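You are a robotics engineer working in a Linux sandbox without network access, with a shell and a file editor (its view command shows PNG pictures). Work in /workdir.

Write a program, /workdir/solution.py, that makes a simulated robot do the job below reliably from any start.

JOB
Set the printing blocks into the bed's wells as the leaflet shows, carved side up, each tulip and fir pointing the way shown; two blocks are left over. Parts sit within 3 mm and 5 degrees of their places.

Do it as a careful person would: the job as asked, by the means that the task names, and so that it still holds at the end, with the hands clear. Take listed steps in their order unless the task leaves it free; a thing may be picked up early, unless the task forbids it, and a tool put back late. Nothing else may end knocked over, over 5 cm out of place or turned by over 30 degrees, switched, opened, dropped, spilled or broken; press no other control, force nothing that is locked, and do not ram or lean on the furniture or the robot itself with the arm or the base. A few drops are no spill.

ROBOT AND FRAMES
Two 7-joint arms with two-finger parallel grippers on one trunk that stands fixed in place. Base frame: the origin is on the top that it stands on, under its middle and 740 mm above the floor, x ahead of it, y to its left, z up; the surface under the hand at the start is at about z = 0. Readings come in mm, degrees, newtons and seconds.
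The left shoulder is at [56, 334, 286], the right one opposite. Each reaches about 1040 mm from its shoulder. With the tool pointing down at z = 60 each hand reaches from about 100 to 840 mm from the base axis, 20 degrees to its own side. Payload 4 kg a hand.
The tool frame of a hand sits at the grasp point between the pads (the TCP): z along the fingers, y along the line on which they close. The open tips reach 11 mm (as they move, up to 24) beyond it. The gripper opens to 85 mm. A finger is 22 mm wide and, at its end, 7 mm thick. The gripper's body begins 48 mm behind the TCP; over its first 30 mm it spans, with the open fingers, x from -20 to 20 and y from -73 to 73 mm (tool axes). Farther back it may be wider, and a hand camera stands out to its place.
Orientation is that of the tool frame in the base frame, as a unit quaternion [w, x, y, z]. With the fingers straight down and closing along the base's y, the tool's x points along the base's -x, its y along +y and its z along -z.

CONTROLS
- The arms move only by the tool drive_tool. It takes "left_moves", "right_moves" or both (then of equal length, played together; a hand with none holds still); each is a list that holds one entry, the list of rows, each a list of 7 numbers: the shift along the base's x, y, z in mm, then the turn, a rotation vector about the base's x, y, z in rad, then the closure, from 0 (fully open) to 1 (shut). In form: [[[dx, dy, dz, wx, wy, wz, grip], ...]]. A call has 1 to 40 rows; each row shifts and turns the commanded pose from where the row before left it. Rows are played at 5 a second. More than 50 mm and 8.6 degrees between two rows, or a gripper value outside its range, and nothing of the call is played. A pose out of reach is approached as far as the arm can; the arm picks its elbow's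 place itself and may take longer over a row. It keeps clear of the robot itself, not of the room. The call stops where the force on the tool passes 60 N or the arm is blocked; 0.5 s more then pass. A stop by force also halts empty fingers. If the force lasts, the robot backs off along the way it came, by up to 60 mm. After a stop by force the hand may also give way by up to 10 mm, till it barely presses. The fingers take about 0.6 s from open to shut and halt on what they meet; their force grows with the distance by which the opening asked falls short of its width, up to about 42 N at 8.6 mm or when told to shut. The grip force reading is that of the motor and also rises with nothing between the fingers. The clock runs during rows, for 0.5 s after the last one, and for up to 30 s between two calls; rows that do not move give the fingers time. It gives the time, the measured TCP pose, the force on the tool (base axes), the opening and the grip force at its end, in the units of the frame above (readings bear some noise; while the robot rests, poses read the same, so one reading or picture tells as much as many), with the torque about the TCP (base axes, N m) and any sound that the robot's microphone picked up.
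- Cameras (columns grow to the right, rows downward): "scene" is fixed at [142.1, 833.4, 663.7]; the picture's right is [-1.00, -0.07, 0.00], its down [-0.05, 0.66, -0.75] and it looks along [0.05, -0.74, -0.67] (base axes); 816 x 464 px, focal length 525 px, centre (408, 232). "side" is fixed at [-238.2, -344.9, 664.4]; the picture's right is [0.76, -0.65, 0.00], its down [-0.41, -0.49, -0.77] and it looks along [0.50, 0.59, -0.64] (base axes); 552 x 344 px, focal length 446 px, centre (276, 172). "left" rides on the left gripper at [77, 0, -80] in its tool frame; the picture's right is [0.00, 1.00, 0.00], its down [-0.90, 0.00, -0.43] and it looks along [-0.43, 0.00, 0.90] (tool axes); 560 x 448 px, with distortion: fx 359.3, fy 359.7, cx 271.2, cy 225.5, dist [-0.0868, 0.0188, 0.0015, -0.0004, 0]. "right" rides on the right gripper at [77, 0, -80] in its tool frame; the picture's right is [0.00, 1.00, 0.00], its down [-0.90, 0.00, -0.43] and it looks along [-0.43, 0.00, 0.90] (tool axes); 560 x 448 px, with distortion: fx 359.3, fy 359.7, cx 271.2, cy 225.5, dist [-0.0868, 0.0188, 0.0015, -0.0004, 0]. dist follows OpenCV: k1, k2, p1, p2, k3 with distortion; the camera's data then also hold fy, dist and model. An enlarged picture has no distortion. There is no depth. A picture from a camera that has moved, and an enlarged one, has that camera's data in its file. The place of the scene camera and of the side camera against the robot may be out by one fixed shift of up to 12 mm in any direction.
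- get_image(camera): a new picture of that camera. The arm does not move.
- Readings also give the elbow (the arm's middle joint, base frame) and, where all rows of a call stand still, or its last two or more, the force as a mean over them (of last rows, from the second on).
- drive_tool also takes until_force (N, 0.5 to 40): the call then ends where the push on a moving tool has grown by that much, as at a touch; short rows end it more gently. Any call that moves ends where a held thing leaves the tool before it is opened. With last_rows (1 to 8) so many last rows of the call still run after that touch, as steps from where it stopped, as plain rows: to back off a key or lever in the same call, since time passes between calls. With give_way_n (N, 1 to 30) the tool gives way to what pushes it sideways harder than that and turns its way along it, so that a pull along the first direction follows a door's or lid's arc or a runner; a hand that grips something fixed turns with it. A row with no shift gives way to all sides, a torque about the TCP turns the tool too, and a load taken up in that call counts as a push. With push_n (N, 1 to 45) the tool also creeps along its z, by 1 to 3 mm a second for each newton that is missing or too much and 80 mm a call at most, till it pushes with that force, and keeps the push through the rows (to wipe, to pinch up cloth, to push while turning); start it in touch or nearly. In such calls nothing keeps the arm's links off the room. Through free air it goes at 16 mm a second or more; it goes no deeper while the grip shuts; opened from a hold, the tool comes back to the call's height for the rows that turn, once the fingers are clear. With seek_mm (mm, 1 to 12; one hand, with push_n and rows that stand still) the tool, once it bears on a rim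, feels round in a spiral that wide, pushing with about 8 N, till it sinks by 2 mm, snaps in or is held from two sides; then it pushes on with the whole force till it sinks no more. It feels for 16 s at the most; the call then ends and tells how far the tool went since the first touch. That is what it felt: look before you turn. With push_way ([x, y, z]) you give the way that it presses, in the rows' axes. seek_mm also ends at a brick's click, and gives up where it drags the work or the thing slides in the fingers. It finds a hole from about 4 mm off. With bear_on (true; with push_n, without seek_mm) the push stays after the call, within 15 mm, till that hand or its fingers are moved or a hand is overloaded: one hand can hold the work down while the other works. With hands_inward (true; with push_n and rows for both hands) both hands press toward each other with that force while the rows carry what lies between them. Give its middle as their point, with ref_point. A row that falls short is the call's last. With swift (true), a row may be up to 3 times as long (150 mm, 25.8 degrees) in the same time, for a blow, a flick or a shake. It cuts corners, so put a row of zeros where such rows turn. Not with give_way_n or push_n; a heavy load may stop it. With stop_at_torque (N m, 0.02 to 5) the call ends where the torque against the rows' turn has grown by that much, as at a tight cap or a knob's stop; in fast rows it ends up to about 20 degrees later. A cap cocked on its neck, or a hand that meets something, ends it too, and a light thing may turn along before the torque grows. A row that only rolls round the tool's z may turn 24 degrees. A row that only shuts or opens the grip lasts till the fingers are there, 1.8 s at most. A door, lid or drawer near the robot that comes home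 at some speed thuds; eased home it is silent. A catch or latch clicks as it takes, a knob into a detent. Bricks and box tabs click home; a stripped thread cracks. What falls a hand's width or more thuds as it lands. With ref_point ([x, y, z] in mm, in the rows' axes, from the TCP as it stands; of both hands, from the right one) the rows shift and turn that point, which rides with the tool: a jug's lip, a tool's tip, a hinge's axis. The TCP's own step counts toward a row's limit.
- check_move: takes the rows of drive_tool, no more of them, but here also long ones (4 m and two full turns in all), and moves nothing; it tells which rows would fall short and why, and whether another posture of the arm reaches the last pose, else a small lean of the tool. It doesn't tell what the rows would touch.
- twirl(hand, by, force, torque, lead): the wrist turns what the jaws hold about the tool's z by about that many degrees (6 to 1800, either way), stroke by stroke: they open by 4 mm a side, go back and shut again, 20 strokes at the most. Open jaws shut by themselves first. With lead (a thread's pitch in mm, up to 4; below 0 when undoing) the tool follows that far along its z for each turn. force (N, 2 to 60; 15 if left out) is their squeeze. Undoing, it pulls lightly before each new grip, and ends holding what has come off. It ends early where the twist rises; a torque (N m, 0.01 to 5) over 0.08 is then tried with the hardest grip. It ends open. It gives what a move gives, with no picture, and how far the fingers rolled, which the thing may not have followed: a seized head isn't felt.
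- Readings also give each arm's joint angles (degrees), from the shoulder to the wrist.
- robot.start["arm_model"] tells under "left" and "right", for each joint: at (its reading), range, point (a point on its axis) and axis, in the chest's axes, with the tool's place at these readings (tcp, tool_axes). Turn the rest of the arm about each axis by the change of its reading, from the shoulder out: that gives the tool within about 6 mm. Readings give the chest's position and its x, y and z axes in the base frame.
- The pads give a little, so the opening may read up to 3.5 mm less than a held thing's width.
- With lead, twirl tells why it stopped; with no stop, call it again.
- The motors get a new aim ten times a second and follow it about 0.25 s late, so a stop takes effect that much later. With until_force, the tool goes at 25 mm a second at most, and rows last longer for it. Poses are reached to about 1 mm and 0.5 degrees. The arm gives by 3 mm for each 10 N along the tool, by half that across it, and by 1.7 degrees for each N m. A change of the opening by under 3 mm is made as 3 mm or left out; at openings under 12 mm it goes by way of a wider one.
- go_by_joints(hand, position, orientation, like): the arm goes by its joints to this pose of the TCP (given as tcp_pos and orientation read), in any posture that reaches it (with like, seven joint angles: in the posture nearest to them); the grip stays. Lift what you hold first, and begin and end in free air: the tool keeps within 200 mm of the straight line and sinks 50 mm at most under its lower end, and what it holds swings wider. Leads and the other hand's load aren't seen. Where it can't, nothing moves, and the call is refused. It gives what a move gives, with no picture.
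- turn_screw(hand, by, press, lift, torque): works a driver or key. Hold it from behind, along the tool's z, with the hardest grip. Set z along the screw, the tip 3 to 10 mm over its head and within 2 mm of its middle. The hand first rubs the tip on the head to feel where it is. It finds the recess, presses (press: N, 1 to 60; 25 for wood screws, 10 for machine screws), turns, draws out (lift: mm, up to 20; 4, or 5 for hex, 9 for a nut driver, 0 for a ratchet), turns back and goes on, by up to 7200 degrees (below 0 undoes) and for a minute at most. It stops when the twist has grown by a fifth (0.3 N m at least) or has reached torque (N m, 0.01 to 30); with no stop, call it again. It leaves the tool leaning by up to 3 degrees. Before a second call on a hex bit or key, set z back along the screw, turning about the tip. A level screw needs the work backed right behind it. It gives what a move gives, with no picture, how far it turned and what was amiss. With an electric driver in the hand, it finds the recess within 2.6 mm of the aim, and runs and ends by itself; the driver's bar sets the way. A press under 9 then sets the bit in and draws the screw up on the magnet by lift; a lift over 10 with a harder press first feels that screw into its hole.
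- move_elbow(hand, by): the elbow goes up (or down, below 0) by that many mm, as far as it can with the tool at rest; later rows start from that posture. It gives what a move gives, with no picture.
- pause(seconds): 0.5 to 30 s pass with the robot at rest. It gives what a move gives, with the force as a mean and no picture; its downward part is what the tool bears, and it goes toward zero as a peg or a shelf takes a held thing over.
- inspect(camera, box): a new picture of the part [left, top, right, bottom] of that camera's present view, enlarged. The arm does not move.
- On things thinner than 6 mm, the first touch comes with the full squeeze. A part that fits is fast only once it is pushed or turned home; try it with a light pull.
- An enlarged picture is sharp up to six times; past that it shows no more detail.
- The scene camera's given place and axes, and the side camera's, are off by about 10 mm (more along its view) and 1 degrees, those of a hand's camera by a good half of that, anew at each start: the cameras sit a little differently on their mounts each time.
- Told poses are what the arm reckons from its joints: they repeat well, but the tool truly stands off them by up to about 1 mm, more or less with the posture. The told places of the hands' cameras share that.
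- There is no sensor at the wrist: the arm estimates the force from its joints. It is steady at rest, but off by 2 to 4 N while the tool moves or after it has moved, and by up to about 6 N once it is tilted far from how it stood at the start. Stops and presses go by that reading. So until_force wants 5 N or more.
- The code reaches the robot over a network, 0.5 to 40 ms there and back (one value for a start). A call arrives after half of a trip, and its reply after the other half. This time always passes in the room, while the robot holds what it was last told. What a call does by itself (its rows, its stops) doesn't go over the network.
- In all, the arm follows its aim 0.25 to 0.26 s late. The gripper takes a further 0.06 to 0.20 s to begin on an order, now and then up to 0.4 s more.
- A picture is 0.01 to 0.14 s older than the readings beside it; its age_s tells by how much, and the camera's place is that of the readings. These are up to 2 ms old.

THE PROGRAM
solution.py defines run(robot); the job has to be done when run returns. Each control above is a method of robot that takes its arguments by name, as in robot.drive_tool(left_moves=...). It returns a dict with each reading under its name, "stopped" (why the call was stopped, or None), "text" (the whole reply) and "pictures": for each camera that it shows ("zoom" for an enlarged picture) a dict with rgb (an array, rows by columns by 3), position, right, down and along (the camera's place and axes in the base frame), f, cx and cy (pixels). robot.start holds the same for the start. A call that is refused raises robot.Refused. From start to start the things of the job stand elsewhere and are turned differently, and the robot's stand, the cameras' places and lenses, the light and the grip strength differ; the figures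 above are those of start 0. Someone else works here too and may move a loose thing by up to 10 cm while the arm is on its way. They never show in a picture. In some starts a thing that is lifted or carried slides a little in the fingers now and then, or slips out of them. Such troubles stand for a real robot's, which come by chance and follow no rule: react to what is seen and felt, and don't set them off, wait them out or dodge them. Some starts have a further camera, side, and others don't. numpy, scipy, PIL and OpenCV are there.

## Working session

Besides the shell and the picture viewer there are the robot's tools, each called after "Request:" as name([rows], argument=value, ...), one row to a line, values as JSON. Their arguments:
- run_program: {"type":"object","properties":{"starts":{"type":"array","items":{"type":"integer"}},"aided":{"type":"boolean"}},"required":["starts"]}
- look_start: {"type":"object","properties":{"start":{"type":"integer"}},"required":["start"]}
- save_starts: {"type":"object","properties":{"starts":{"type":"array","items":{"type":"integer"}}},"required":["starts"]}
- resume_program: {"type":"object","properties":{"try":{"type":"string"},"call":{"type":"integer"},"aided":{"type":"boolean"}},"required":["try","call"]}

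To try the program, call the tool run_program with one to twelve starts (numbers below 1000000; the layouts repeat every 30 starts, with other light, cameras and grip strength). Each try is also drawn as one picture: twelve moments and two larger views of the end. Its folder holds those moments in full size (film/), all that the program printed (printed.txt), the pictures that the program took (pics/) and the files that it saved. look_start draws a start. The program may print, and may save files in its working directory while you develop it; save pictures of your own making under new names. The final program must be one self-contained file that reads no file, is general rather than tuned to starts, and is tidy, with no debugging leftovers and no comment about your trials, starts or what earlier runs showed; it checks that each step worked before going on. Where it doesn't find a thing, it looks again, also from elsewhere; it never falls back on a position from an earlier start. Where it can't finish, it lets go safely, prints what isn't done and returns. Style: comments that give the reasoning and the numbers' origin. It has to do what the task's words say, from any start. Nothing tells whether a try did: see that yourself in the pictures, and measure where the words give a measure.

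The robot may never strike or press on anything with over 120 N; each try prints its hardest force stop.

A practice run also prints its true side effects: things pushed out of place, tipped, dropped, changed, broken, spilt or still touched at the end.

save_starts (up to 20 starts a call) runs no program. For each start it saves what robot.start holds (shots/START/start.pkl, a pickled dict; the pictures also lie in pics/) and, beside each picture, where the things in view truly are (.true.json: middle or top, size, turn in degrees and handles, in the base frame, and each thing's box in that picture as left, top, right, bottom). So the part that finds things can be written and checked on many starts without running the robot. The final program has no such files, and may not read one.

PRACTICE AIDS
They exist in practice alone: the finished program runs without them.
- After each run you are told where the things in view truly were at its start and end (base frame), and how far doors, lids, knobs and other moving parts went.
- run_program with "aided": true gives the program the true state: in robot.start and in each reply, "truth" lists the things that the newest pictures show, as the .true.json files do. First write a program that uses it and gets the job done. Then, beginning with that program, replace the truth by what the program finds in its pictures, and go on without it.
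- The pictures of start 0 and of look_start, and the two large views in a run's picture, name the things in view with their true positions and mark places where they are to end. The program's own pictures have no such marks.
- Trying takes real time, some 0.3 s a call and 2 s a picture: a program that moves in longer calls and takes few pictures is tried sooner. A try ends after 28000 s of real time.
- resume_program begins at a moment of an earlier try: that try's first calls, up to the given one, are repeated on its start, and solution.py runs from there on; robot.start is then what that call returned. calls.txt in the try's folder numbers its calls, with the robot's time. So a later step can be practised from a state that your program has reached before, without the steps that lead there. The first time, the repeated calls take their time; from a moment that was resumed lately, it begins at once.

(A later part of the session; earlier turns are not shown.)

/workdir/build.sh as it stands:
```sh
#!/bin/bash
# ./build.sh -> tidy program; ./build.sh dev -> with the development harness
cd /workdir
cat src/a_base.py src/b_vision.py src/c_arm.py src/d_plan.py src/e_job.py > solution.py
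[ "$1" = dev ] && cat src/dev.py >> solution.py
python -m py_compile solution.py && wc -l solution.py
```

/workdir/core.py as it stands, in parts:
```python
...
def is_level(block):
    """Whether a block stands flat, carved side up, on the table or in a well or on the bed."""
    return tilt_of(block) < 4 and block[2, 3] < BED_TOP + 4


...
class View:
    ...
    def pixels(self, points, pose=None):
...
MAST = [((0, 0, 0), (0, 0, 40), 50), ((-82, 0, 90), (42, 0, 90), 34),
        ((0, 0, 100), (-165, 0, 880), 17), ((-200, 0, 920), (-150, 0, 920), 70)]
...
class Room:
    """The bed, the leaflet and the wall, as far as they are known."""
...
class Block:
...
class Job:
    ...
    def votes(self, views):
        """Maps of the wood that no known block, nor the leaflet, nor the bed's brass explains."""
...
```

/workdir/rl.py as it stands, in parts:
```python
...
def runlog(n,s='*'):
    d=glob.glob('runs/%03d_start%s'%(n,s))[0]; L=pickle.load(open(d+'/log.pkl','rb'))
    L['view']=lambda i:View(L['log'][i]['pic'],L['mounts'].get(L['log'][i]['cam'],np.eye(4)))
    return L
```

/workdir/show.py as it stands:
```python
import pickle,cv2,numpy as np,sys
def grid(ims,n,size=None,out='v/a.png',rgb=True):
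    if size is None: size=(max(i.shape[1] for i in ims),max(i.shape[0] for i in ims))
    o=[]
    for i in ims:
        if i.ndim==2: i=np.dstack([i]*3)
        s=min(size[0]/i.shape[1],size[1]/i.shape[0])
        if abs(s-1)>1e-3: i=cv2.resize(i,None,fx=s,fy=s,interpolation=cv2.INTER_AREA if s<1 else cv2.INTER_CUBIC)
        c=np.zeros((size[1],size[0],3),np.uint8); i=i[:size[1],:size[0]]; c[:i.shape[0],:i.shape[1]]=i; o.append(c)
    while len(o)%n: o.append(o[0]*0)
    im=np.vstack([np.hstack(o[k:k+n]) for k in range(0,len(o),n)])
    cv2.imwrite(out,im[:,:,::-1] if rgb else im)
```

```bash
cd /workdir && for s in 25 29; do echo == $s; grep -E "LOCATE|with_motif|agreement|strongest|plan_for|PRINT|TROUBLE|INJECTED" runs/014_start$s/dev.txt | cut -c1-170 | tail -n +91; done
```

```text
== 25
 548.6 PRINT Looking for the rosette block, as it slipped out of the fingers.
 549.7 LOCATE rosette [310.2   1.4   0. ]
 551.3 strongest_vote 1 views [ 110.2 -198.6   26. ] 0.00
 555.4 strongest_vote 2 views [ 510.2 -173.6   26. ] 0.45
 555.4 LOCATED ['r(373.9 91.8 20.0 y31.8 t0.0)'] TRUTH []
 555.4 plan_for well 10: none
 561.3 plan_for well 10: none
 566.1 plan_for well 10: none
 577.4 plan_for well 10: none
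 577.4 travel TROUBLE the right arm found no way
 577.4 travel TROUBLE the right arm found no way
 590.1 plan_for well 10: none
 596.2 plan_for well 10: none
 602.1 plan_for well 10: none
 606.7 plan_for well 10: none
 620.9 plan_for well 10: none
 648.9 plan_for well 10: none
 658.5 plan_for well 10: none
 667.0 plan_for well 10: none
 680.0 plan_for well 10: none
 697.9 plan_for well 10: none
 706.1 travel TROUBLE the left arm found no way
 715.0 plan_for well 10: none
 715.0 PRINT The rosette for well 11 has to wait: no rosette block was found.
 715.0 plan_for well 11 fir cost 57 left from (310.5 -100.6 0.1 y112.0 t0.0) to (240.0 -150.0 0.0 y60.0 t0.0) st [-60. 506.  28.  -8.  -0.  -0.] open 56
 735.1 PRINT Looking for the fir block, as it slipped out of the fingers.
 736.3 LOCATE fir [ 239.3 -154.7    0. ]
 737.9 strongest_vote 1 views [ 274.3 -154.7   26. ] 0.99
 741.6 strongest_vote 2 views [ 274.3 -154.7   26. ] 1.99
 745.6 strongest_vote 3 views [ 274.3 -154.7   26. ] 2.99
 753.8 strongest_vote 4 views [ 274.3 -154.7   26. ] 3.98
 753.8 agreement 0.99
 753.8 with_motif fir centre [ 273.6 -153.3   13.7] tilt 178
 753.8 LOCATED ['f(273.2 -153.4 26.7 y-21.2 t178.2)'] TRUTH []
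 753.8 plan_for well 11 fir cost 144 left from (273.2 -153.4 26.7 y-21.2 t178.2) to (159.6 -125.6 24.9 y-30.0 t104.5) st [ -83.  428.   34. -119.   32.   -1.] open 56
 760.2 agreement 0.99
 777.3 PRINT Looking for the fir block, as it is not seen carved side up.
 778.7 LOCATE fir [ 208.2 -154.4    0. ]
 783.4 strongest_vote 1 views [ 153.2 -119.4   26. ] 0.98
 785.1 strongest_vote 2 views [ 153.2 -119.4   26. ] 1.97
 788.2 strongest_vote 3 views [ 153.2 -119.4   26. ] 2.97
 792.7 strongest_vote 4 views [ 153.2 -119.4   26. ] 3.95
 792.7 agreement 0.98
 792.7 with_motif fir centre [ 151.1 -122.    19.2] tilt 88
 792.7 LOCATED ['f(162.5 -128.2 18.8 y126.3 t88.3)'] TRUTH []
 792.7 plan_for well 11 fir cost 64 left from (162.5 -128.2 18.8 y126.3 t88.3) to (125.7 -63.3 10.9 y150.0 t35.0) st [-93. 397.  34.  63. -23.   1.] open 56
 803.1 agreement 1.00
 818.6 plan_for well 11 fir cost 21 left from (124.3 -63.3 -0.0 y149.9 t0.0) to (235.2 -34.9 12.0 y-0.2 t0.0) st [-81. 399.  33.  51.   0.  -0.] open 56
 846.1 LOCATE fir [347.5  77.6  12. ]
 849.1 strongest_vote 1 views [342.5  72.6  19. ] 0.82
 851.6 strongest_vote 2 views [337.5  67.6  26. ] 0.24
 855.9 strongest_vote 3 views [337.5  67.6  33. ] 2.29
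 862.2 strongest_vote 4 views [337.5  67.6  33. ] 2.51
 862.2 agreement 0.73
 873.3 travel TROUBLE the left arm found no way
 879.2 strongest_vote 5 views [342.5  72.6  26. ] 4.72
 879.2 agreement 0.86
 879.2 with_motif fir centre [343.2  76.2  37.4] tilt 69
 879.2 LOCATED ['f(354.7 80.2 32.8 y-177.1 t69.1)'] TRUTH []
 879.2 plan_for well 3 fir cost 58 left from (354.7 80.2 32.8 y-177.1 t69.1) to (150.0 30.0 0.0 y180.0 t0.0) st [-77. 352.  58. -91.  43.  -8.] open 56
 886.9 agreement 0.73
 901.0 PRINT Looking for the fir block, as it is not seen carved side up.
 902.4 LOCATE fir [196.1  30.7   0. ]
 906.7 strongest_vote 1 views [176.1  35.7  26. ] 0.98
 912.1 strongest_vote 2 views [176.1  35.7  26. ] 1.96
 915.4 strongest_vote 3 views [176.1  35.7  26. ] 2.94
 921.6 strongest_vote 4 views [176.1  35.7  26. ] 3.93
 921.6 agreement 0.85
 921.6 with_motif rosette centre [179.2  35.   19.3] tilt 95
 921.6 LOCATED ['f(347.8 76.4 12.0 y90.8 t0.0)'] TRUTH []
 921.6 plan_for well 3 rosette cost 64 left from (166.4 33.0 20.4 y98.6 t95.0) to (144.3 -63.3 10.9 y120.0 t35.0) st [ -45.  389.   34. -126.  -30.   -1.] open 56
 928.1 agreement 1.00
 934.0 INJECTED DROP
 938.3 PRINT Looking for the rosette block, as it slipped out of the fingers.
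 939.5 LOCATE rosette [191.7 -86.6   0. ]
 940.9 strongest_vote 1 views [146.7 -76.6  26. ] 0.98
 942.8 strongest_vote 2 views [146.7 -76.6  26. ] 1.97
 945.9 strongest_vote 3 views [146.7 -76.6  26. ] 2.97
 950.4 strongest_vote 4 views [146.7 -76.6  26. ] 3.93
 950.4 agreement 0.97
 950.4 with_motif rosette centre [144.1 -73.9  19.3] tilt 89
 950.4 LOCATED ['r(156.2 -69.1 19.0 y-68.2 t89.0)'] TRUTH []
 950.4 plan_for well 3 rosette cost 61 left from (156.2 -69.1 19.0 y-68.2 t89.0) to (152.3 -148.7 4.4 y-60.0 t13.5) st [-98. 471.  33. -60.  30.  -0.] open 56
 959.5 agreement 1.00
 974.4 plan_for TROUBLE a block that can't be grasped lies over the well
 974.4 PRINT The fir for well 4 has to wait: a block that can't be grasped lies over the well.
 974.4 plan_for well 10 rosette cost 6 left from (146.8 -152.0 0.0 y-150.5 t0.0) to (291.2 -35.0 12.0 y179.8 t0.0) st [-80. 490.  33. -71.   0.   0.] open 56
1003.0 plan_for well 3 fir cost 54 left from (347.4 77.6 12.0 y90.9 t0.0) to (480.0 90.0 0.0 y90.0 t0.0) st [ -43.  372.   45. -136.   -0.   -0.] open 46
1021.6 plan_for well 3 rosette cost 52 left from (372.9 93.9 20.0 y31.6 t0.0) to (480.0 180.0 0.0 y30.0 t0.0) st [-37. 399.  48. -21.  -0.   0.] open 56
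1027.7 PRINT Looking for the rosette block, as it was not seen in its place.
1029.2 LOCATE rosette [376.8  87.2   0. ]
1030.6 strongest_vote 1 views [ 176.8 -112.8   26. ] 0.00
1034.8 strongest_vote 2 views [ 176.8 -112.8   26. ] 0.00
1040.5 strongest_vote 3 views [ 176.8 -112.8   26. ] 0.00
1045.2 strongest_vote 4 views [ 176.8 -112.8   26. ] 0.00
1048.7 strongest_vote 5 views [176.8 277.2  26. ] 0.00
1053.3 strongest_vote 6 views [176.8 277.2  26. ] 0.00
1053.3 LOCATED [] TRUTH []
1053.3 plan_for well 3 fir cost 8 left from (479.8 88.9 0.0 y89.8 t0.0) to (347.5 76.8 12.0 y89.8 t0.0) st [-30. 484.  33. 120.   0.  -0.] open 56
1073.5 PRINT All twelve blocks sit in their wells.
1073.5 PRINT sim 1074 s, real 1795 s, calls 721, pics 182
== 29
 644.2 strongest_vote 6 views [ 229.8 -123.3   26. ] 5.31
 644.2 agreement 0.33
 653.1 strongest_vote 7 views [ 229.8 -123.3   26. ] 6.31
 653.1 agreement 0.36
 669.8 strongest_vote 8 views [ 229.8 -123.3   26. ] 7.25
 669.8 agreement 0.43
 677.5 strongest_vote 9 views [ 229.8 -123.3   26. ] 8.23
 677.5 agreement 0.49
 677.5 LOCATED [] TRUTH []
 677.5 plan_for well 11: none
 690.4 plan_for well 11: none
 690.4 PRINT The fir for well 12 has to wait: no fir block was found.
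 696.1 LOCATE fir [234.8 -33.3   0. ]
 698.1 strongest_vote 1 views [ 234.8 -123.3   26. ] 0.99
 700.0 strongest_vote 2 views [ 234.8 -123.3   26. ] 1.99
 704.0 strongest_vote 3 views [ 234.8 -123.3   26. ] 2.97
 707.0 strongest_vote 4 views [ 234.8 -123.3   26. ] 3.96
 707.0 agreement 0.98
 707.0 with_motif fir centre [ 232.7 -124.3   19.8] tilt 87
 707.0 LOCATED ['f(243.7 -117.5 19.2 y-138.6 t87.0)'] TRUTH []
 707.0 plan_for well 11 fir cost 75 left from (243.7 -117.5 19.2 y-138.6 t87.0) to (152.3 -118.7 4.4 y-150.0 t13.5) st [-86. 534.  34. -62.  29.   1.] open 56
 723.1 agreement 0.78
 738.1 plan_for well 11 fir cost 10 left from (147.7 -121.0 0.1 y-60.1 t0.0) to (234.8 -33.8 12.0 y-0.0 t0.0) st [-79. 459.  33. -71.   0.   0.] open 56
 759.7 PRINT All twelve blocks sit in their wells.
 759.7 PRINT sim 760 s, real 1291 s, calls 505, pics 149
```

```bash
cd /workdir && sed -n 262,308p src/e_job.py && cat src/dev.py && cat t15.py
```

```text
        # A true fit gets about 0.95. Sheen lowers that, but more views leave less room for a false one.
        if agreement(views, votes, body) < 1.0 - 0.04 * len(views):
            return None
        return Block(*with_motif(views, votes, body, sought), 400.0)

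    def locate(self, kind, place):
        """Find a block that has gone astray near a place: by its motif if level, else by its outline."""
        self.looks = [look for look in self.looks if norm(look[0] - place) > 200]
        self.seen &= norm(CELLS - place) > 150
        known, views, aim = self.count(kind), [], None
        for _ in range(9):
            with suppress(Trouble):
                views.append(self.look_at(place, 320, 0) if aim is None else self.look_at(aim, 260, 0))
                self.notice(self.active, views[-1], astray=kind)
                aim, strength = strongest_vote(views, self.votes(views), place)
                if strength < 0.25 + 0.15 * len(views):
                    aim = None
                elif block := self.fallen_at(aim, views, kind):
                    self.blocks.append(block)
                    self.sift_hints()
                    aim = None
                if aim is None and len(views) >= (2 if self.count(kind) > known else 6):
                    return

    def count(self, kind):
        """How many blocks of a kind are known, loose or seated."""
        return (sum(block.kind == kind for block in self.blocks)
                + sum(self.pattern[well][0] == kind for well in self.filled))

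    # -- Planning --

    def grasps(self, block, choice):
        """(cost, arm, hold, opening) for each of these holds that an arm can take on a block."""
        choice = choice[(block.pose @ choice)[:, 2, 2] < -0.6]
        tools = block.pose @ choice
        wide, narrow = (fingers_fit(tools, opening, self.room.bed, self.obstacles(block)) for opening in (WIDE, NARROW))
        off_centre = np.maximum(norm(carry(tools, [(0, 0, FINGER_TIP - INSET)])[:, 0] - middle_of(block.pose)) - 5, 0)
        hovers = backed(tools, HOVER)
        for arm in self.arms:
            hidden = ~arm.in_sight((hovers @ arm.eye)[:, :3, 3], carry(block.pose, (0, 0, MOTIF_TOP)))
            cost = (self.detour(arm, hovers) + strain(arm, tools, block.pose)
                    + 0.3 * abs(arm.states_of(tools)[:, 4:]).sum(axis=1) + off_centre + 8 * ~wide + 80 * hidden)
            for failed in (pose for other, pose in self.failed if other is arm):
                # A marker far out on the hand tells apart places, sides and leans alike.
                cost += 100 * (norm(carry(tools, [(100, 0, -200)])[:, 0] - carry(failed, (100, 0, -200))) < 25)
            for index in np.flatnonzero(narrow & np.isfinite(cost)):
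                yield cost[index], arm, choice[index], WIDE if wide[index] else NARROW


# ======== development harness ========
import pickle, time as _time
np.set_printoptions(precision=1, suppress=True, linewidth=200)
_DROP = 0.0; _rng = np.random.default_rng(); _HELD = []; _CASES = []
_LOG = []; _OUT = open("dev.txt", "w"); _T0 = _time.time(); _J = {"drops": 0}
def _say(*a):
    print("%6.1f" % _J.get("clock", 0), *a, file=_OUT, flush=True)
def _six(p):
    return np.array([*p[:3, 3], *Rotation.from_matrix(p[:3, :3]).as_rotvec(degrees=True)])
def _xyz(p):
    return "(%.1f %.1f %.1f y%.1f t%.1f)" % (*p[:3, 3], yaw_of(p), tilt_of(p))
class _Robot:
    def __init__(s, r): s.r = r; s.start = r.start; s.Refused = r.Refused; s.n = 0; s.pics = 0
    def __getattr__(s, name):
        f = getattr(s.r, name)
        def g(**k):
            s.n += 1
            if _J.get("clock", 0) > 1300: raise SystemError("time cap")
            if _DROP and name == "drive_tool":
                h = "left" if "left_moves" in k else "right"; arm = [a for a in _J["job"].arms if a.name == h][0]; rows = k[h + "_moves"][0]
                if arm.loaded and len(rows) > 5 and len(k) == 1 and _J["drops"] < 8 and _rng.random() < _DROP:
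                    path = arm.pose[:3, 3] + np.cumsum(np.array(rows)[:, :3], axis=0)
                    ok = np.flatnonzero(over_bed(arm.room.bed, path, 25))
                    if len(ok) > 1:
                        cut = max(1, _rng.choice(ok) - 2); _J["drops"] += 1
                        f(**{h + "_moves": [rows[:cut] + [[*r[:6], 0.3] for r in (rows[cut:] + [[0.0] * 7] * 3)[:3]]]})
                        f(**{h + "_moves": [[[0, 0, 25, 0, 0, 0, 0.3]] * 2]})
                        k = {h + "_moves": [[[0, 0, 0, 0, 0, 0, 1]]]}; _say("INJECTED DROP")
            try: r = f(**k)
            except s.Refused as e:
                _say("REFUSED", name, str(e)[:200]); raise
            _J["clock"] = r.get("clock", _J.get("clock", 0))
            if name in ("get_image", "inspect"):
                s.pics += 1; _J["pic"] = len(_LOG)
                _LOG.append(dict(n=s.n, cam=k["camera"], pic=list(r["pictures"].values())[0], truth=r.get("truth")))
                _say("  #%d pic%d" % (s.n, len(_LOG) - 1), k["camera"])
            elif name == "check_move":
                if "fall short" in r["text"]: _say("  #%d CHECK" % s.n, r["text"][r["text"].find("(row"):][:200].replace("\n", " "))
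            else:
                h = k.get("hand") or ("left" if "left_moves" in k else "right")
                opt = {a: b for a, b in k.items() if "moves" not in a and a not in ("position", "orientation", "hand", "by", "push_way", "like")}
                _say("  #%d" % s.n, name[:5], h, len(k.get(h + "_moves", [[]])[0]), opt or "", np.array(r[h + "_tcp_pos"]), "q", np.round(r[h + "_joint angles"]).astype(int),
                     "F", np.round(r[h + "_ft_force"]).astype(int), "w", r[h + "_gripper_width"], ("STOP " + str(r["stopped"])[11:80]) if r["stopped"] else "",
                     r.get("the %s tool went since the first touch" % h, ""))
            return r
        return g
def _wrap(owner, name, show):
    f = getattr(owner, name) if not isinstance(owner, dict) else owner[name]
    def g(*a, **k):
        try: r = f(*a, **k)
        except Trouble as e:
            _say(name, "TROUBLE", e); raise
        t = show(r, *a, **k)
        if t: _say(name, t)
        return r
    if isinstance(owner, dict): owner[name] = g
    else: setattr(owner, name, g)
def _plan(p, job, well):
    if p is None: return "well %d: none" % well
    return "well %d %s cost %.0f %s from %s to %s st %s open %d" % (well, p.block.kind, p.cost, p.arm.name, _xyz(p.block.pose), _xyz(p.target), p.arm.states_of((p.block.pose @ p.hold)[None])[0].round(), p.opening)
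_wrap(Job, "plan_for", _plan)
_wrap(Job, "calibrate", lambda r, job, arm: "%s bed %s mount %s" % (arm.name, _xyz(arm.bed), np.round(_six(arm.mount), 2).tolist()))
_wrap(Job, "read_leaflet", lambda r, job, v: "%s %s" % (_xyz(job.room.leaflet), " ".join(k[0] + str(y) for k, y in job.pattern)))
_wrap(Job, "notice", lambda r, job, *a, **k: "%s | known %d hints %s" % (" ".join(b.kind[0] + _xyz(b.pose) for b in r), len(job.blocks), [(k[0], *p[:2].round().astype(int).tolist()) for k, p in job.hints]))
_wrap(Job, "look_at", lambda r, job, p, d, *a: "%s d%d" % (p, d))
_wrap(Job, "measure_held", lambda r, job, arm, view, kind, hold: _HELD.append((_J["pic"], kind, hold, r)) or "change %s share %.2f" % (_six(hold @ inverse(r)), _J["fit"][0]))
_wrap(Job, "sits_in", lambda r, job, view, well, bed: "%d %s share %.2f err %s" % (well, r, _J["fit"][0], _six(inverse(job.seat(well, bed)) @ _J["fit"][1])))
_wrap(Job, "set_in", lambda *a: None); _wrap(Job, "take", lambda *a: None)
_wrap(globals(), "fit_body", lambda r, views, *a: "%d views middle %s tilt %.0f" % (len(views), middle_of(r), tilt_of(r)))
_wrap(globals(), "agreement", lambda r, *a: "%.2f" % r)
_wrap(globals(), "with_motif", lambda r, *a: "%s centre %s tilt %.0f" % (r[0], carry(r[1], (0, 0, 13)), tilt_of(r[1])))
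_wrap(globals(), "strongest_vote", lambda r, views, *a: "%d views %s %.2f" % (len(views), r[0], r[1]))
_locate = Job.locate
def _loc(job, kind, place):
    first = len(_LOG); _say("LOCATE", kind, place); _locate(job, kind, place)
    _CASES.append(dict(kind=kind, place=place, pics=list(range(first, len(_LOG))), blocks=[(b.kind, b.pose) for b in job.blocks], seated=job.seated()))
    _say("LOCATED", [b.kind[0] + _xyz(b.pose) for b in job.blocks if norm(b.pose[:3, 3] - place) < 200 and b.kind == kind], "TRUTH",
         [(t["centre"], t["tilt"]) for t in (_LOG[-1]["truth"] or []) if t["name"].startswith(kind) and norm(t["centre"] - place) < 200 and (t["tilt"] or t["centre"][2] != 25)])
Job.locate = _loc
def print(*a, _print=print, **k):
    _print(*a, **k)
    if not k: _say("PRINT", *a)
_wrap(Arm, "travel", lambda *a, **k: None)
_wrap(Arm, "foresee", lambda r, arm, poses: None if r[1] == len(poses) else "%s %d of %d" % (arm.name, r[1], len(poses)))
_wrap(globals(), "fit_block", lambda r, *a, **k: _J.update(fit=r))
_wrap(Job, "identify", lambda r, job, view, kind, pixel: None if r[0] > 0.85 or r[0] < 0.4 else "%s share %.2f %s" % (kind, r[0], _xyz(r[1])))
_wrap(globals(), "fit_bed", lambda r, views, bed, *a, **k: "count %d moved %s" % (r[2], _xyz(inverse(bed) @ r[0])))
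_wrap(globals(), "find_bed", lambda r, *a, **k: _xyz(r))
_wrap(globals(), "find_leaflet", lambda r, *a, **k: _xyz(r))
_run = run
_init = Job.__init__
def _keep(s, robot): _init(s, robot); _J["job"] = s
Job.__init__ = _keep
def run(robot):
    r = _Robot(robot)
    try: _run(r)
    except SystemError:
        print("time cap")
    except BaseException:
        import traceback; _say(traceback.format_exc()); raise
    finally:
        job = _J["job"]
        pickle.dump(dict(log=_LOG, held=_HELD, cases=_CASES, mounts={a.name: a.mount for a in job.arms}, beds={a.name: a.bed for a in job.arms}, eyes={a.name: a.eye for a in job.arms}, leaflet=job.room.leaflet), open("log.pkl", "wb"))
        print("sim %.0f s, real %.0f s, calls %d, pics %d" % (_J.get("clock", 0), _time.time() - _T0, r.n, r.pics))
# replay logged locate cases: strongest vote and body fit against the truth
from rl import *
import sys,time
class J(Job):
    def __init__(s,L,case,truth):
        s.room=Room(); s.room.bed=L['beds']['left']; s.room.leaflet=L['leaflet']; s.filled=set(); s.pattern=[]
        s.trunk=MAST+[((60,y,0),(60,y,286),46) for y in(330,-330)]
        s.blocks=[Block('x',level(*t['centre'][:2],t['centre'][2]-13,t['yaw']),0) for t in truth if t['tilt']<4]+[Block('x',p,0) for p in case['seated']]
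def truth_of(L,case):
    T={}
    for i in case['pics']:
        for t in L['log'][i]['truth']:
            if 'block' in t['name']: T[tuple(np.round(np.array(t['centre'])/8))]=t
    return list(T.values())
ims=[]
for n,s in ((12,3),(12,5),(12,8),(12,19)):
    L=runlog(n,s)
    for case in L['cases'][:22]:
        if not case['pics']: continue
        T=truth_of(L,case); job=J(L,case,T); vs=[L['view'](i) for i in case['pics']]
        bad=[t for t in T if t['tilt']>=4 and norm(np.array(t['centre'])-case['place'])<230]
        st=[strongest_vote(vs[:k],job.votes(vs[:k]),case['place']) for k in range(1,min(len(vs),4)+1)]
        aim=st[-1][0]; line='%d %s %s true %s votes %s'%(s,case['pics'][0],case['kind'],[(t['name'][0],t['centre'],t['tilt']) for t in bad],np.array([v for _,v in st]))
        if st[-1][1]>0.25+0.15*len(st):
            b=job.fallen_at(aim,vs[:5],case['kind']); line+=' -> %s'%aim
            if b: line+=' %s %s t%.0f ag %.2f'%(b.kind,carry(b.pose,(0,0,13)).round(),tilt_of(b.pose),agreement(vs[:5],job.votes(vs[:5]),b.pose))
        print(line,flush=True)
```

```bash
cd /workdir && sed -n 300,537p src/b_vision.py
```

```text
def best_placement(layers, kernels, origin, cell, yaws, allowed=True):
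    """Slide and turn kernels (functions of local x, y) over top-down maps; the best pose."""
    reach = np.arange(-260 // cell, 260 // cell + 1) * cell
    grid = lattice(reach, reach)
    best = (-np.inf, None)
    for yaw in yaws:
        local = grid @ turn("z", yaw)
        score = sum(cv2.filter2D(layer, -1, kernel(local[..., 0], local[..., 1]).astype(np.float32),
                                 borderType=cv2.BORDER_CONSTANT) for layer, kernel in zip(layers, kernels))
        index = np.unravel_index(np.where(allowed, score, -np.inf).argmax(), score.shape)
        if score[index] > best[0]:
            best = (score[index], level(*(origin + cell * np.array(index)), 0, yaw))
    return best[1]


def top_down(views, name, middle, half, cell, z):
    """The share of views in which each cell of a square at height z has a colour class."""
    steps = np.arange(-half, half + 1, cell)
    grid = lattice(middle[0] + steps, middle[1] + steps, z)
    shown = sum(view.shows(grid) for view in views)
    return (sum(view.sample(view.masks[name], grid) for view in views) / np.maximum(shown, 1)).astype(np.float32)


def find_bed(views, middle, half, cell, yaws):
    """The bed is a brown rectangle with bare table round it."""
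    def inside(x, y, margin=0):
        return (x > BED_BACK - margin) & (x < -BED_BACK + margin) & (abs(y) < BED_SIDE + margin)

    def brown(x, y):
        ring = inside(x, y, 30) & ~inside(x, y)
        return inside(x, y) / inside(x, y).sum() - ring / ring.sum()

    layers = [top_down(views, name, middle, half, cell, BED_TOP) for name in ("brown", "table")]
    return best_placement(layers, [brown, lambda x, y: -brown(x, y)], np.subtract(middle, half), cell, yaws)


def find_wells(view, bed):
    """Place a roughly known bed to about 2 mm by the dark-to-bright steps at its wells' rims."""
    steps = np.arange(-190.0, 191, 2)
    grid = lattice(bed[0, 3] + steps, bed[1, 3] + steps, BED_TOP)
    light = np.log(view.sample(view.shades[0], grid) + 8)
    brown = cv2.erode(view.sample(view.masks["brown"], grid), np.ones((3, 3), np.uint8))
    contrast = np.clip(light - cv2.GaussianBlur(light, (0, 0), 2), -0.1, 0.1) * brown

    def rims(x, y):
        outside = np.min([np.maximum(abs(x - u), abs(y - v)) for u, v in WELLS], axis=0) - WELL_HALF
        return np.sign(outside) * (abs(outside) < 4)

    def board(x, y):
        # A slight pull toward the brown board rules out a match that is off by a whole well.
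        return 0.005 * ((x > BED_BACK) & (x < -BED_BACK) & (abs(y) < BED_SIDE))

    return best_placement([contrast, brown - view.sample(view.masks["table"], grid)], [rims, board],
                          grid[0, 0, :2], 2, yaw_of(bed) + np.arange(-12, 13, 1.5))


def with_brass_ahead(views, bed):
    """The wells look alike after a half turn, so the yellow strip has to tell the bed's way."""
    strip = lattice(np.arange(92.0, 124, 2), np.arange(-100.0, 101, 5), BED_TOP)

    def yellowness(pose):
        total = 0.0
        for view in views:
            red, blue, _ = view.tones
            total += view.sample(np.maximum(-blue - red - 0.15, 0), carry(pose, strip)).mean(axis=1).max()
        return total

    return max((bed, bed @ level(0, 0, 0, 180)), key=yellowness)


def find_leaflet(views, bed):
    """The sheet's foot is a white line with table before it and beyond its ends."""
    def white(x, y):
        paper = (x > 0) & (x < 14) & (abs(y) < SHEET_HALF)
        before = (x < 0) & (x > -14) & (abs(y) < SHEET_HALF)
        beyond = (abs(x - 4) < 8) & (abs(y) > SHEET_HALF) & (abs(y) < SHEET_HALF + 40)
        return paper / paper.sum() - 0.75 * before / before.sum() - 0.25 * beyond / beyond.sum()

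    # The leaflet stands behind the bed and faces about the same way, so only that strip is searched.
    middle, half, cell = carry(bed, (190, 0, 0))[:2], 420, 5
    steps = np.arange(-half, half + 1, cell)
    local = carry(inverse(bed), lattice(middle[0] + steps, middle[1] + steps))
    allowed = (local[..., 0] > BED_FRONT) & (local[..., 0] < WALL - 130) & (abs(local[..., 1]) < 200)
    layers = [top_down(views, name, middle, half, cell, 0.0) for name in ("white", "table")]
    return best_placement(layers, [white, lambda x, y: -white(x, y)], middle - half, cell,
                          yaw_of(bed) + np.arange(-24, 25, 2), allowed)


def panel_grid(leaflet):
    """Points on the sheet, 0.5 mm apart, over the FROM ABOVE panel (122 x 105 mm) and round it."""
    steps = np.arange(-95, 95, 0.5)
    return carry(sheet_of(leaflet), lattice(PANEL[0] + steps, PANEL[1] + steps))


def read_panel(view, leaflet):
    """Each well's (kind, yaw in the bed frame) from the FROM ABOVE panel, or None if unclear."""
    grid = panel_grid(leaflet)
    # The panel is the dark rectangle round the expected place; opening takes off text and rules.
    palest = view.sample(view.rgb.min(axis=2).astype(np.float32), grid)
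    dark = (palest < 0.65 * np.percentile(palest, 90)).astype(np.uint8)
    dark = cv2.morphologyEx(dark, cv2.MORPH_OPEN, np.ones((9, 9), np.uint8))
    shapes = [shape for shape in cv2.findContours(dark, cv2.RETR_LIST, cv2.CHAIN_APPROX_SIMPLE)[0]
              if cv2.pointPolygonTest(shape, (len(grid) / 2,) * 2, False) > 0 and cv2.contourArea(shape) > 35000]
    if not shapes:
        return None
    quad = cv2.approxPolyDP(cv2.convexHull(min(shapes, key=cv2.contourArea)), 12, True)[:, 0, ::-1]
    if len(quad) != 4:
        return None
    ahead, left = (quad > quad.mean(axis=0)).T
    model = np.column_stack([np.where(ahead, BED_FRONT, BED_BACK), np.where(left, BED_SIDE, -BED_SIDE)])
    to_picture = cv2.getPerspectiveTransform(model.astype(np.float32),
                                             view.pixels(grid[quad[:, 0], quad[:, 1]]).astype(np.float32))
    cell = lattice(np.arange(-19.0, 20), np.arange(-19.0, 20))
    choices = [(kind, yaw) for kind in ("tulip", "fir") for yaw in (0, 90, 180, 270)] + [("rosette", 0)]
    templates = [cv2.GaussianBlur(on_motif(kind, cell @ turn("z", yaw)).astype(np.float32), (0, 0), 1)
                 for kind, yaw in choices]
    pattern = []
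    for well in WELLS:
        pixels = cv2.perspectiveTransform(lattice(np.arange(-23.0, 24), np.arange(-23.0, 24))[..., :2] + well,
                                          to_picture)
        scores = [cv2.matchTemplate(cv2.GaussianBlur(pick_up(view.masks[kind], pixels, cv2.INTER_LINEAR), (0, 0), 1),
                                    template, cv2.TM_CCOEFF_NORMED).max()
                  for (kind, _), template in zip(choices, templates)]
        second, first = np.sort(scores)[-2:]
        if first < 0.7 or first - second < 0.08:
            return None
        pattern.append(choices[np.argmax(scores)])
    return pattern


# ---- A fallen block, which may lie any way up and show no motif ----

def body_surface():
    """Points about 5 mm apart on the body's faces, and each one's outward normal times its area."""
    size = np.array([2 * BLOCK_HALF, 2 * BLOCK_HALF, BODY_TOP])
    points, areas = [], []
    for axis, sign in product(range(3), (-1, 1)):
        counts = np.where(np.arange(3) == axis, 1, np.round(size / 5.5)).astype(int)
        face = np.array(list(product(*((np.arange(count) + 0.5) / count - 0.5 for count in counts))))
        face[:, axis] = sign / 2
        points += list(face * size + BODY_MIDDLE)
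        areas += [sign * np.eye(3)[axis] * size.prod() / size[axis] / len(face)] * len(face)
    return np.array(points), np.array(areas)


SURFACE_POINTS, SURFACE_AREAS = body_surface()


def votes_for(view, table, solids):
    """A map that is 1 on a block and -1 on anything else, or 0 where the picture can't tell.

    That is on known solids, the fingers and white sheen, and off the table, where the floor is of wood.
    """
    wood = np.max([view.masks[name] for name in ("timber", *HALF_OUTLINE)], axis=0)
    # Blur carries the wood's colour a pixel too far.
    wood = cv2.erode(cv2.morphologyEx(wood, cv2.MORPH_CLOSE, np.ones((7, 7))), np.ones((3, 3)))
    votes = np.where(wood > 0, 1, view.masks["white"] - 1) * view.blot([table]) * (1 - view.blot(solids))
    votes[int(CLEAR_OF_FINGERS * len(votes)):] = 0
    return cv2.GaussianBlur(votes, (0, 0), 1.5)


def strongest_vote(views, votes, place):
    """The point near a place at which the views most agree on a block, and their summed vote there."""
    steps = np.arange(-200.0, 201, 5)
    grid = np.vstack([lattice(place[0] + steps, place[1] + steps, z) for z in range(12, 60, 7)])
    total = sum(view.sample(cv2.GaussianBlur(vote, (0, 0), 7), grid) for view, vote in zip(views, votes))
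    # One view leaves the height open; the slight bias then picks a middling one.
    best = np.unravel_index((total - 0.005 * abs(grid[..., 2] - 25)).argmax(), total.shape)
    return grid[best], total[best]


def covered(views, votes, poses, middle):
    """For each pose, the votes on the pixels within the body's outline; a face at `middle` gives 1."""
    points, areas = carry(poses, SURFACE_POINTS), SURFACE_AREAS @ np.swapaxes(poses[:, :3, :3], 1, 2)
    total = 0.0
    for view, vote in zip(views, votes):
        rays = view.eye - points
        seen_as = np.maximum(np.sum(areas * rays, axis=-1), 0) / norm(rays) ** 3
        total += np.sum(seen_as * view.sample(vote, points), axis=1) * (norm(view.eye - middle) / 2 / BLOCK_HALF) ** 2
    return total / len(views)


def agreement(views, votes, pose):
    """From -1 to 1: how well the pixels that can tell bear out a body at this pose."""
    pro, both = (covered(views, maps, pose[None], middle_of(pose))[0] for maps in (votes, np.abs(votes)))
    return pro / max(both, 0.2)


def overlap(poses, bed, blocks):
    """By how much bodies at these poses cut into the table, the bed or other blocks; under 0 they float."""
    half = np.array([BLOCK_HALF, BLOCK_HALF, BODY_TOP / 2])
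    points = carry(poses, np.array(list(product((-1, 0, 1), repeat=3))) * half + BODY_MIDDLE)
    from_wells = abs(carry(inverse(bed), points)[..., None, :2] - WELLS).max(axis=-1).min(axis=-1)
    floor = np.where(from_wells < WELL_HALF + 1.5, WELL_FLOOR, BED_TOP) * over_bed(bed, points, -2)
    depths = [(half - abs(carry(inverse(block), points) - BODY_MIDDLE)).min(axis=-1)
              for block in blocks if apart(block, poses[0]) < 90]
    return np.max([floor - points[..., 2], *depths], axis=(0, 2))


def fit_body(views, votes, middle, bed, blocks):
    """The pose near a point at which a block's body covers most votes, and rests on something."""
    def merit(poses):
        depth = overlap(poses, bed, blocks)
        sunk, afloat = np.maximum(depth - 1, 0), np.maximum(-depth - 3, 0)  # it may rest on its 3 mm motif
        return covered(views, votes, poses, middle) - 0.02 * sunk - 0.01 * afloat

    dice = np.random.default_rng(0)
    poses = frame(Rotation.random(1200, random_state=0).as_matrix(), middle) @ frame(position=-BODY_MIDDLE)
    merits = covered(views, votes, poses, middle)
    # The best guesses are each improved by random steps, which shrink from 3 mm and 7.5 degrees.
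    for step, count in zip(np.geomspace(1, 0.06, 30), np.geomspace(40, 4, 30).astype(int)):
        poses = poses[np.argsort(-merits)[:count]]
        steps = step * dice.normal(size=(400 // count, count, 6)) * [3, 3, 3, 7.5, 7.5, 7.5]
        steps[0] = 0
        moved = poses @ about_middle(nudge(steps.reshape(-1, 6))).reshape(-1, count, 4, 4)
        merits = merit(moved.reshape(-1, 4, 4)).reshape(-1, count)
        poses, merits = moved[merits.argmax(axis=0), np.arange(count)], merits.max(axis=0)
    return poses[merits.argmax()]


def with_motif(views, votes, body, sought):
    """The kind, and which of a body's eight poses, best explain the motif seen; if none is, `sought`."""
    face = lattice(np.arange(-17.0, 18), np.arange(-17.0, 18), MOTIF_MIDDLE)

    def evidence(guess):
        # A face that is seen to be blank counts a little against itself, and so for the other one.
        kind, pose = guess
        points, motif = carry(pose, face), on_motif(kind, face)
        expected = 3 * motif - 1.2 if kind == "lozenge" else motif + 1  # blank wood, too, may look yellow
        return 0.03 * (kind == sought) + sum(
            max(unit(view.eye - pose[:3, 3]) @ pose[:3, 2], 0) ** 0.5
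            * np.mean((expected * view.sample(view.masks[kind], points) - 0.1) * abs(view.sample(vote, points)))
            for view, vote in zip(views, votes))

    turns = about_middle(frame(turn("ZX", list(product((0, 90, 180, 270), (0, 180))))))
    return max(product(HALF_OUTLINE, body @ turns), key=evidence)
```

```bash
cd /workdir && cat rl.py && awk '$1>=372 && $1<=435' runs/014_start29/dev.txt | grep -vE "^ *[0-9.]+ +#[0-9]+ (drive|go_by|move_)" | cut -c1-220 | head -70; awk '$1>=695 && $1<=708' runs/014_start29/dev.txt | grep -vE "^ *[0-9.]+ +#[0-9]+ (drive|go_by|move_)" | cut -c1-220
```

```text
from core import *
import pickle,glob
from show import grid
np.set_printoptions(precision=2,suppress=True,linewidth=200)
def runlog(n,s='*'):
    d=glob.glob('runs/%03d_start%s'%(n,s))[0]; L=pickle.load(open(d+'/log.pkl','rb'))
    L['view']=lambda i:View(L['log'][i]['pic'],L['mounts'].get(L['log'][i]['cam'],np.eye(4)))
    return L
 372.1 INJECTED DROP
 376.7 PRINT Looking for the fir block, as it slipped out of the fingers.
 377.8 LOCATE fir [234.8 -33.3   0. ]
 379.2   #270 pic58 left
 379.2 look_at [234.8 -33.3   0. ] d320
 379.2 notice  | known 2 hints []
 379.2 strongest_vote 1 views [ 229.8 -123.3   26. ] 0.59
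 381.0   #273 pic59 left
 381.0 look_at [ 229.8 -123.3   26. ] d260
 381.0 notice  | known 2 hints []
 381.0 strongest_vote 2 views [ 229.8 -123.3   26. ] 1.48
 386.1   #276 pic60 left
 386.1 look_at [ 229.8 -123.3   26. ] d260
 386.1 identify lozenge share 0.78 (296.5 236.3 0.0 y5.0 t0.0)
 386.1 notice l(296.5 236.3 0.0 y5.0 t0.0) | known 2 hints [('t', -201, 68)]
 386.1 strongest_vote 3 views [ 229.8 -123.3   26. ] 2.46
 390.3   #279 pic61 left
 390.3 look_at [ 229.8 -123.3   26. ] d260
 390.3 notice  | known 2 hints [('t', -201, 68)]
 390.3 strongest_vote 4 views [ 229.8 -123.3   26. ] 3.44
 390.3 fit_body 4 views middle [ 233.4 -126.9   22.1] tilt 85
 390.3 agreement 0.44
 395.8   #282 pic62 left
 395.8 look_at [ 229.8 -123.3   26. ] d260
 395.8 notice  | known 2 hints [('t', -201, 68)]
 395.8 strongest_vote 5 views [ 229.8 -123.3   26. ] 2.47
 395.8 fit_body 5 views middle [ 231.6 -127.5   23.3] tilt 104
 395.8 agreement 0.07
 401.8   #285 pic63 left
 401.8 look_at [ 229.8 -123.3   26. ] d260
 401.8 notice  | known 2 hints [('t', -201, 68)]
 401.8 strongest_vote 6 views [ 229.8 -123.3   26. ] 3.46
 401.8 fit_body 6 views middle [ 232.4 -124.9   20. ] tilt 99
 401.8 agreement 0.13
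 408.2   #288 pic64 left
 408.2 look_at [ 229.8 -123.3   26. ] d260
 408.2 notice  | known 2 hints [('t', -201, 68)]
 408.2 strongest_vote 7 views [ 229.8 -123.3   26. ] 4.40
 408.2 fit_body 7 views middle [ 233.7 -123.8   18.8] tilt 86
 408.2 agreement 0.19
 422.9   #293 pic65 right
 422.9 look_at [ 229.8 -123.3   26. ] d260
 422.9 notice  | known 2 hints [('t', -201, 68)]
 422.9 strongest_vote 8 views [ 229.8 -123.3   26. ] 5.37
 422.9 fit_body 8 views middle [ 233.4 -123.7   18.7] tilt 94
 422.9 agreement 0.28
 433.5   #297 pic66 right
 433.5 look_at [ 229.8 -123.3   26. ] d260
 433.5 notice  | known 2 hints [('t', -201, 68)]
 433.5 strongest_vote 9 views [ 229.8 -123.3   26. ] 6.34
 433.5 fit_body 9 views middle [ 233.5 -123.9   18.8] tilt 86
 433.5 agreement 0.36
 433.5 LOCATED [] TRUTH []
 433.5 plan_for well 11: none
 433.5   #298 pic67 scene
 433.5   #299 pic68 side
 696.1   #460 pic138 right
 696.1 look_at [311.1  57.   12. ] d300
 696.1 sits_in 0 True share 1.00 err [ 0.1 -0.1  0.5  0.4  0.4  0. ]
 696.1 sits_in 1 True share 0.96 err [ 0.2 -0.2 -0.1  0.6  0.6  0.3]
 696.1 sits_in 2 True share 1.00 err [-0.2  0.2 -0.8 -0.7 -0.4  0.3]
 696.1 sits_in 3 True share 0.90 err [-0.1  0.1 -0.3 -0.2 -0.1  0. ]
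 696.1 sits_in 4 True share 0.96 err [ 0.1  0.2  0.3 -0.6  0.4  0. ]
 696.1 sits_in 5 True share 0.98 err [ 0.2  0.  -0.5  0.1  0.6  0.1]
 696.1 sits_in 6 True share 0.92 err [-0.  -0.2  0.1  0.3 -0.1  0.3]
 696.1 sits_in 7 True share 1.00 err [ 0.1  0.   0.5 -0.1  0.3  0.4]
 696.1 sits_in 8 True share 0.98 err [ 0.1  0.1  0.4 -0.1  0.2 -0. ]
 696.1 sits_in 9 True share 0.99 err [ 0.1  0.3  1.  -0.5  0.5  0.2]
 696.1 sits_in 10 True share 0.94 err [-0.  -0.1  0.6 -0.2 -0.3  0.2]
 696.1 LOCATE fir [234.8 -33.3   0. ]
 698.1   #463 pic139 right
 698.1 look_at [234.8 -33.3   0. ] d320
 698.1 notice  | known 2 hints [('t', -201, 68)]
 698.1 strongest_vote 1 views [ 234.8 -123.3   26. ] 0.99
 700.0   #466 pic140 right
 700.0 look_at [ 234.8 -123.3   26. ] d260
 700.0 notice  | known 2 hints [('t', -201, 68)]
 700.0 strongest_vote 2 views [ 234.8 -123.3   26. ] 1.99
 704.0   #469 pic141 right
 704.0 look_at [ 234.8 -123.3   26. ] d260
 704.0 notice  | known 2 hints [('t', -201, 68), ('f', 219, -125)]
 704.0 strongest_vote 3 views [ 234.8 -123.3   26. ] 2.97
 707.0   #472 pic142 right
 707.0 look_at [ 234.8 -123.3   26. ] d260
 707.0 notice  | known 2 hints [('t', -201, 68)]
 707.0 strongest_vote 4 views [ 234.8 -123.3   26. ] 3.96
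 707.0 fit_body 4 views middle [ 234.  -123.5   19.8] tilt 87
 707.0 agreement 0.98
 707.0 with_motif fir centre [ 232.7 -124.3   19.8] tilt 87
 707.0 LOCATED ['f(243.7 -117.5 19.2 y-138.6 t87.0)'] TRUTH []
 707.0 plan_for well 11 fir cost 75 left from (243.7 -117.5 19.2 y-138.6 t87.0) to (152.3 -118.7 4.4 y-150.0 t13.5) st [-86. 534.  34. -62.  29.   1.] open 56
```

```bash
cd /workdir && cat show.py && cat > t18.py <<'E'
from rl import *
from t15h import J
L=runlog(14,29)
case=L['cases'][2]
job=J(L,case)
ims=[]
p=np.array([233,-124,20.])
for i in (58,59,60,61,62,63,139,140):
    v=L['view'](i); vt=job.votes([v])[0]
    u,w=v.pixels(p).astype(int)
    sl=(slice(max(w-80,0),w+80),slice(max(u-80,0),u+80))
    a=v.rgb[sl]; b=np.dstack([((vt[sl]+1)*127).astype(np.uint8)]*3)
    im=np.zeros((320,160,3),np.uint8); im[:a.shape[0],:a.shape[1]]=a; im[160:160+a.shape[0],:a.shape[1]]=b
    ims.append(im)
cv2.imwrite('v/t18.png',np.hstack(ims)[...,::-1])
E
cat > t15h.py <<'E'
from rl import *
class J(Job):
    def __init__(s,L,case):
        s.room=Room(); s.room.bed=L['beds']['left']; s.room.leaflet=L['leaflet']; s.filled=set(); s.pattern=[]
        s.trunk=MAST+[((60,y,0),(60,y,286),46) for y in(330,-330)]
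        s.blocks=[Block(k,p,0) for k,p in case['blocks'] if is_level(p)]+[Block('x',p,0) for p in case['seated']]
E
./build.sh && cp solution.py core.py && python t18.py
```

```text
import pickle,cv2,numpy as np,sys
def grid(ims,n,size=None,out='v/a.png',rgb=True):
    if size is None: size=(max(i.shape[1] for i in ims),max(i.shape[0] for i in ims))
    o=[]
    for i in ims:
        if i.ndim==2: i=np.dstack([i]*3)
        s=min(size[0]/i.shape[1],size[1]/i.shape[0])
        if abs(s-1)>1e-3: i=cv2.resize(i,None,fx=s,fy=s,interpolation=cv2.INTER_AREA if s<1 else cv2.INTER_CUBIC)
        c=np.zeros((size[1],size[0],3),np.uint8); i=i[:size[1],:size[0]]; c[:i.shape[0],:i.shape[1]]=i; o.append(c)
    while len(o)%n: o.append(o[0]*0)
    im=np.vstack([np.hstack(o[k:k+n]) for k in range(0,len(o),n)])
    cv2.imwrite(out,im[:,:,::-1] if rgb else im)
1884 solution.py
```

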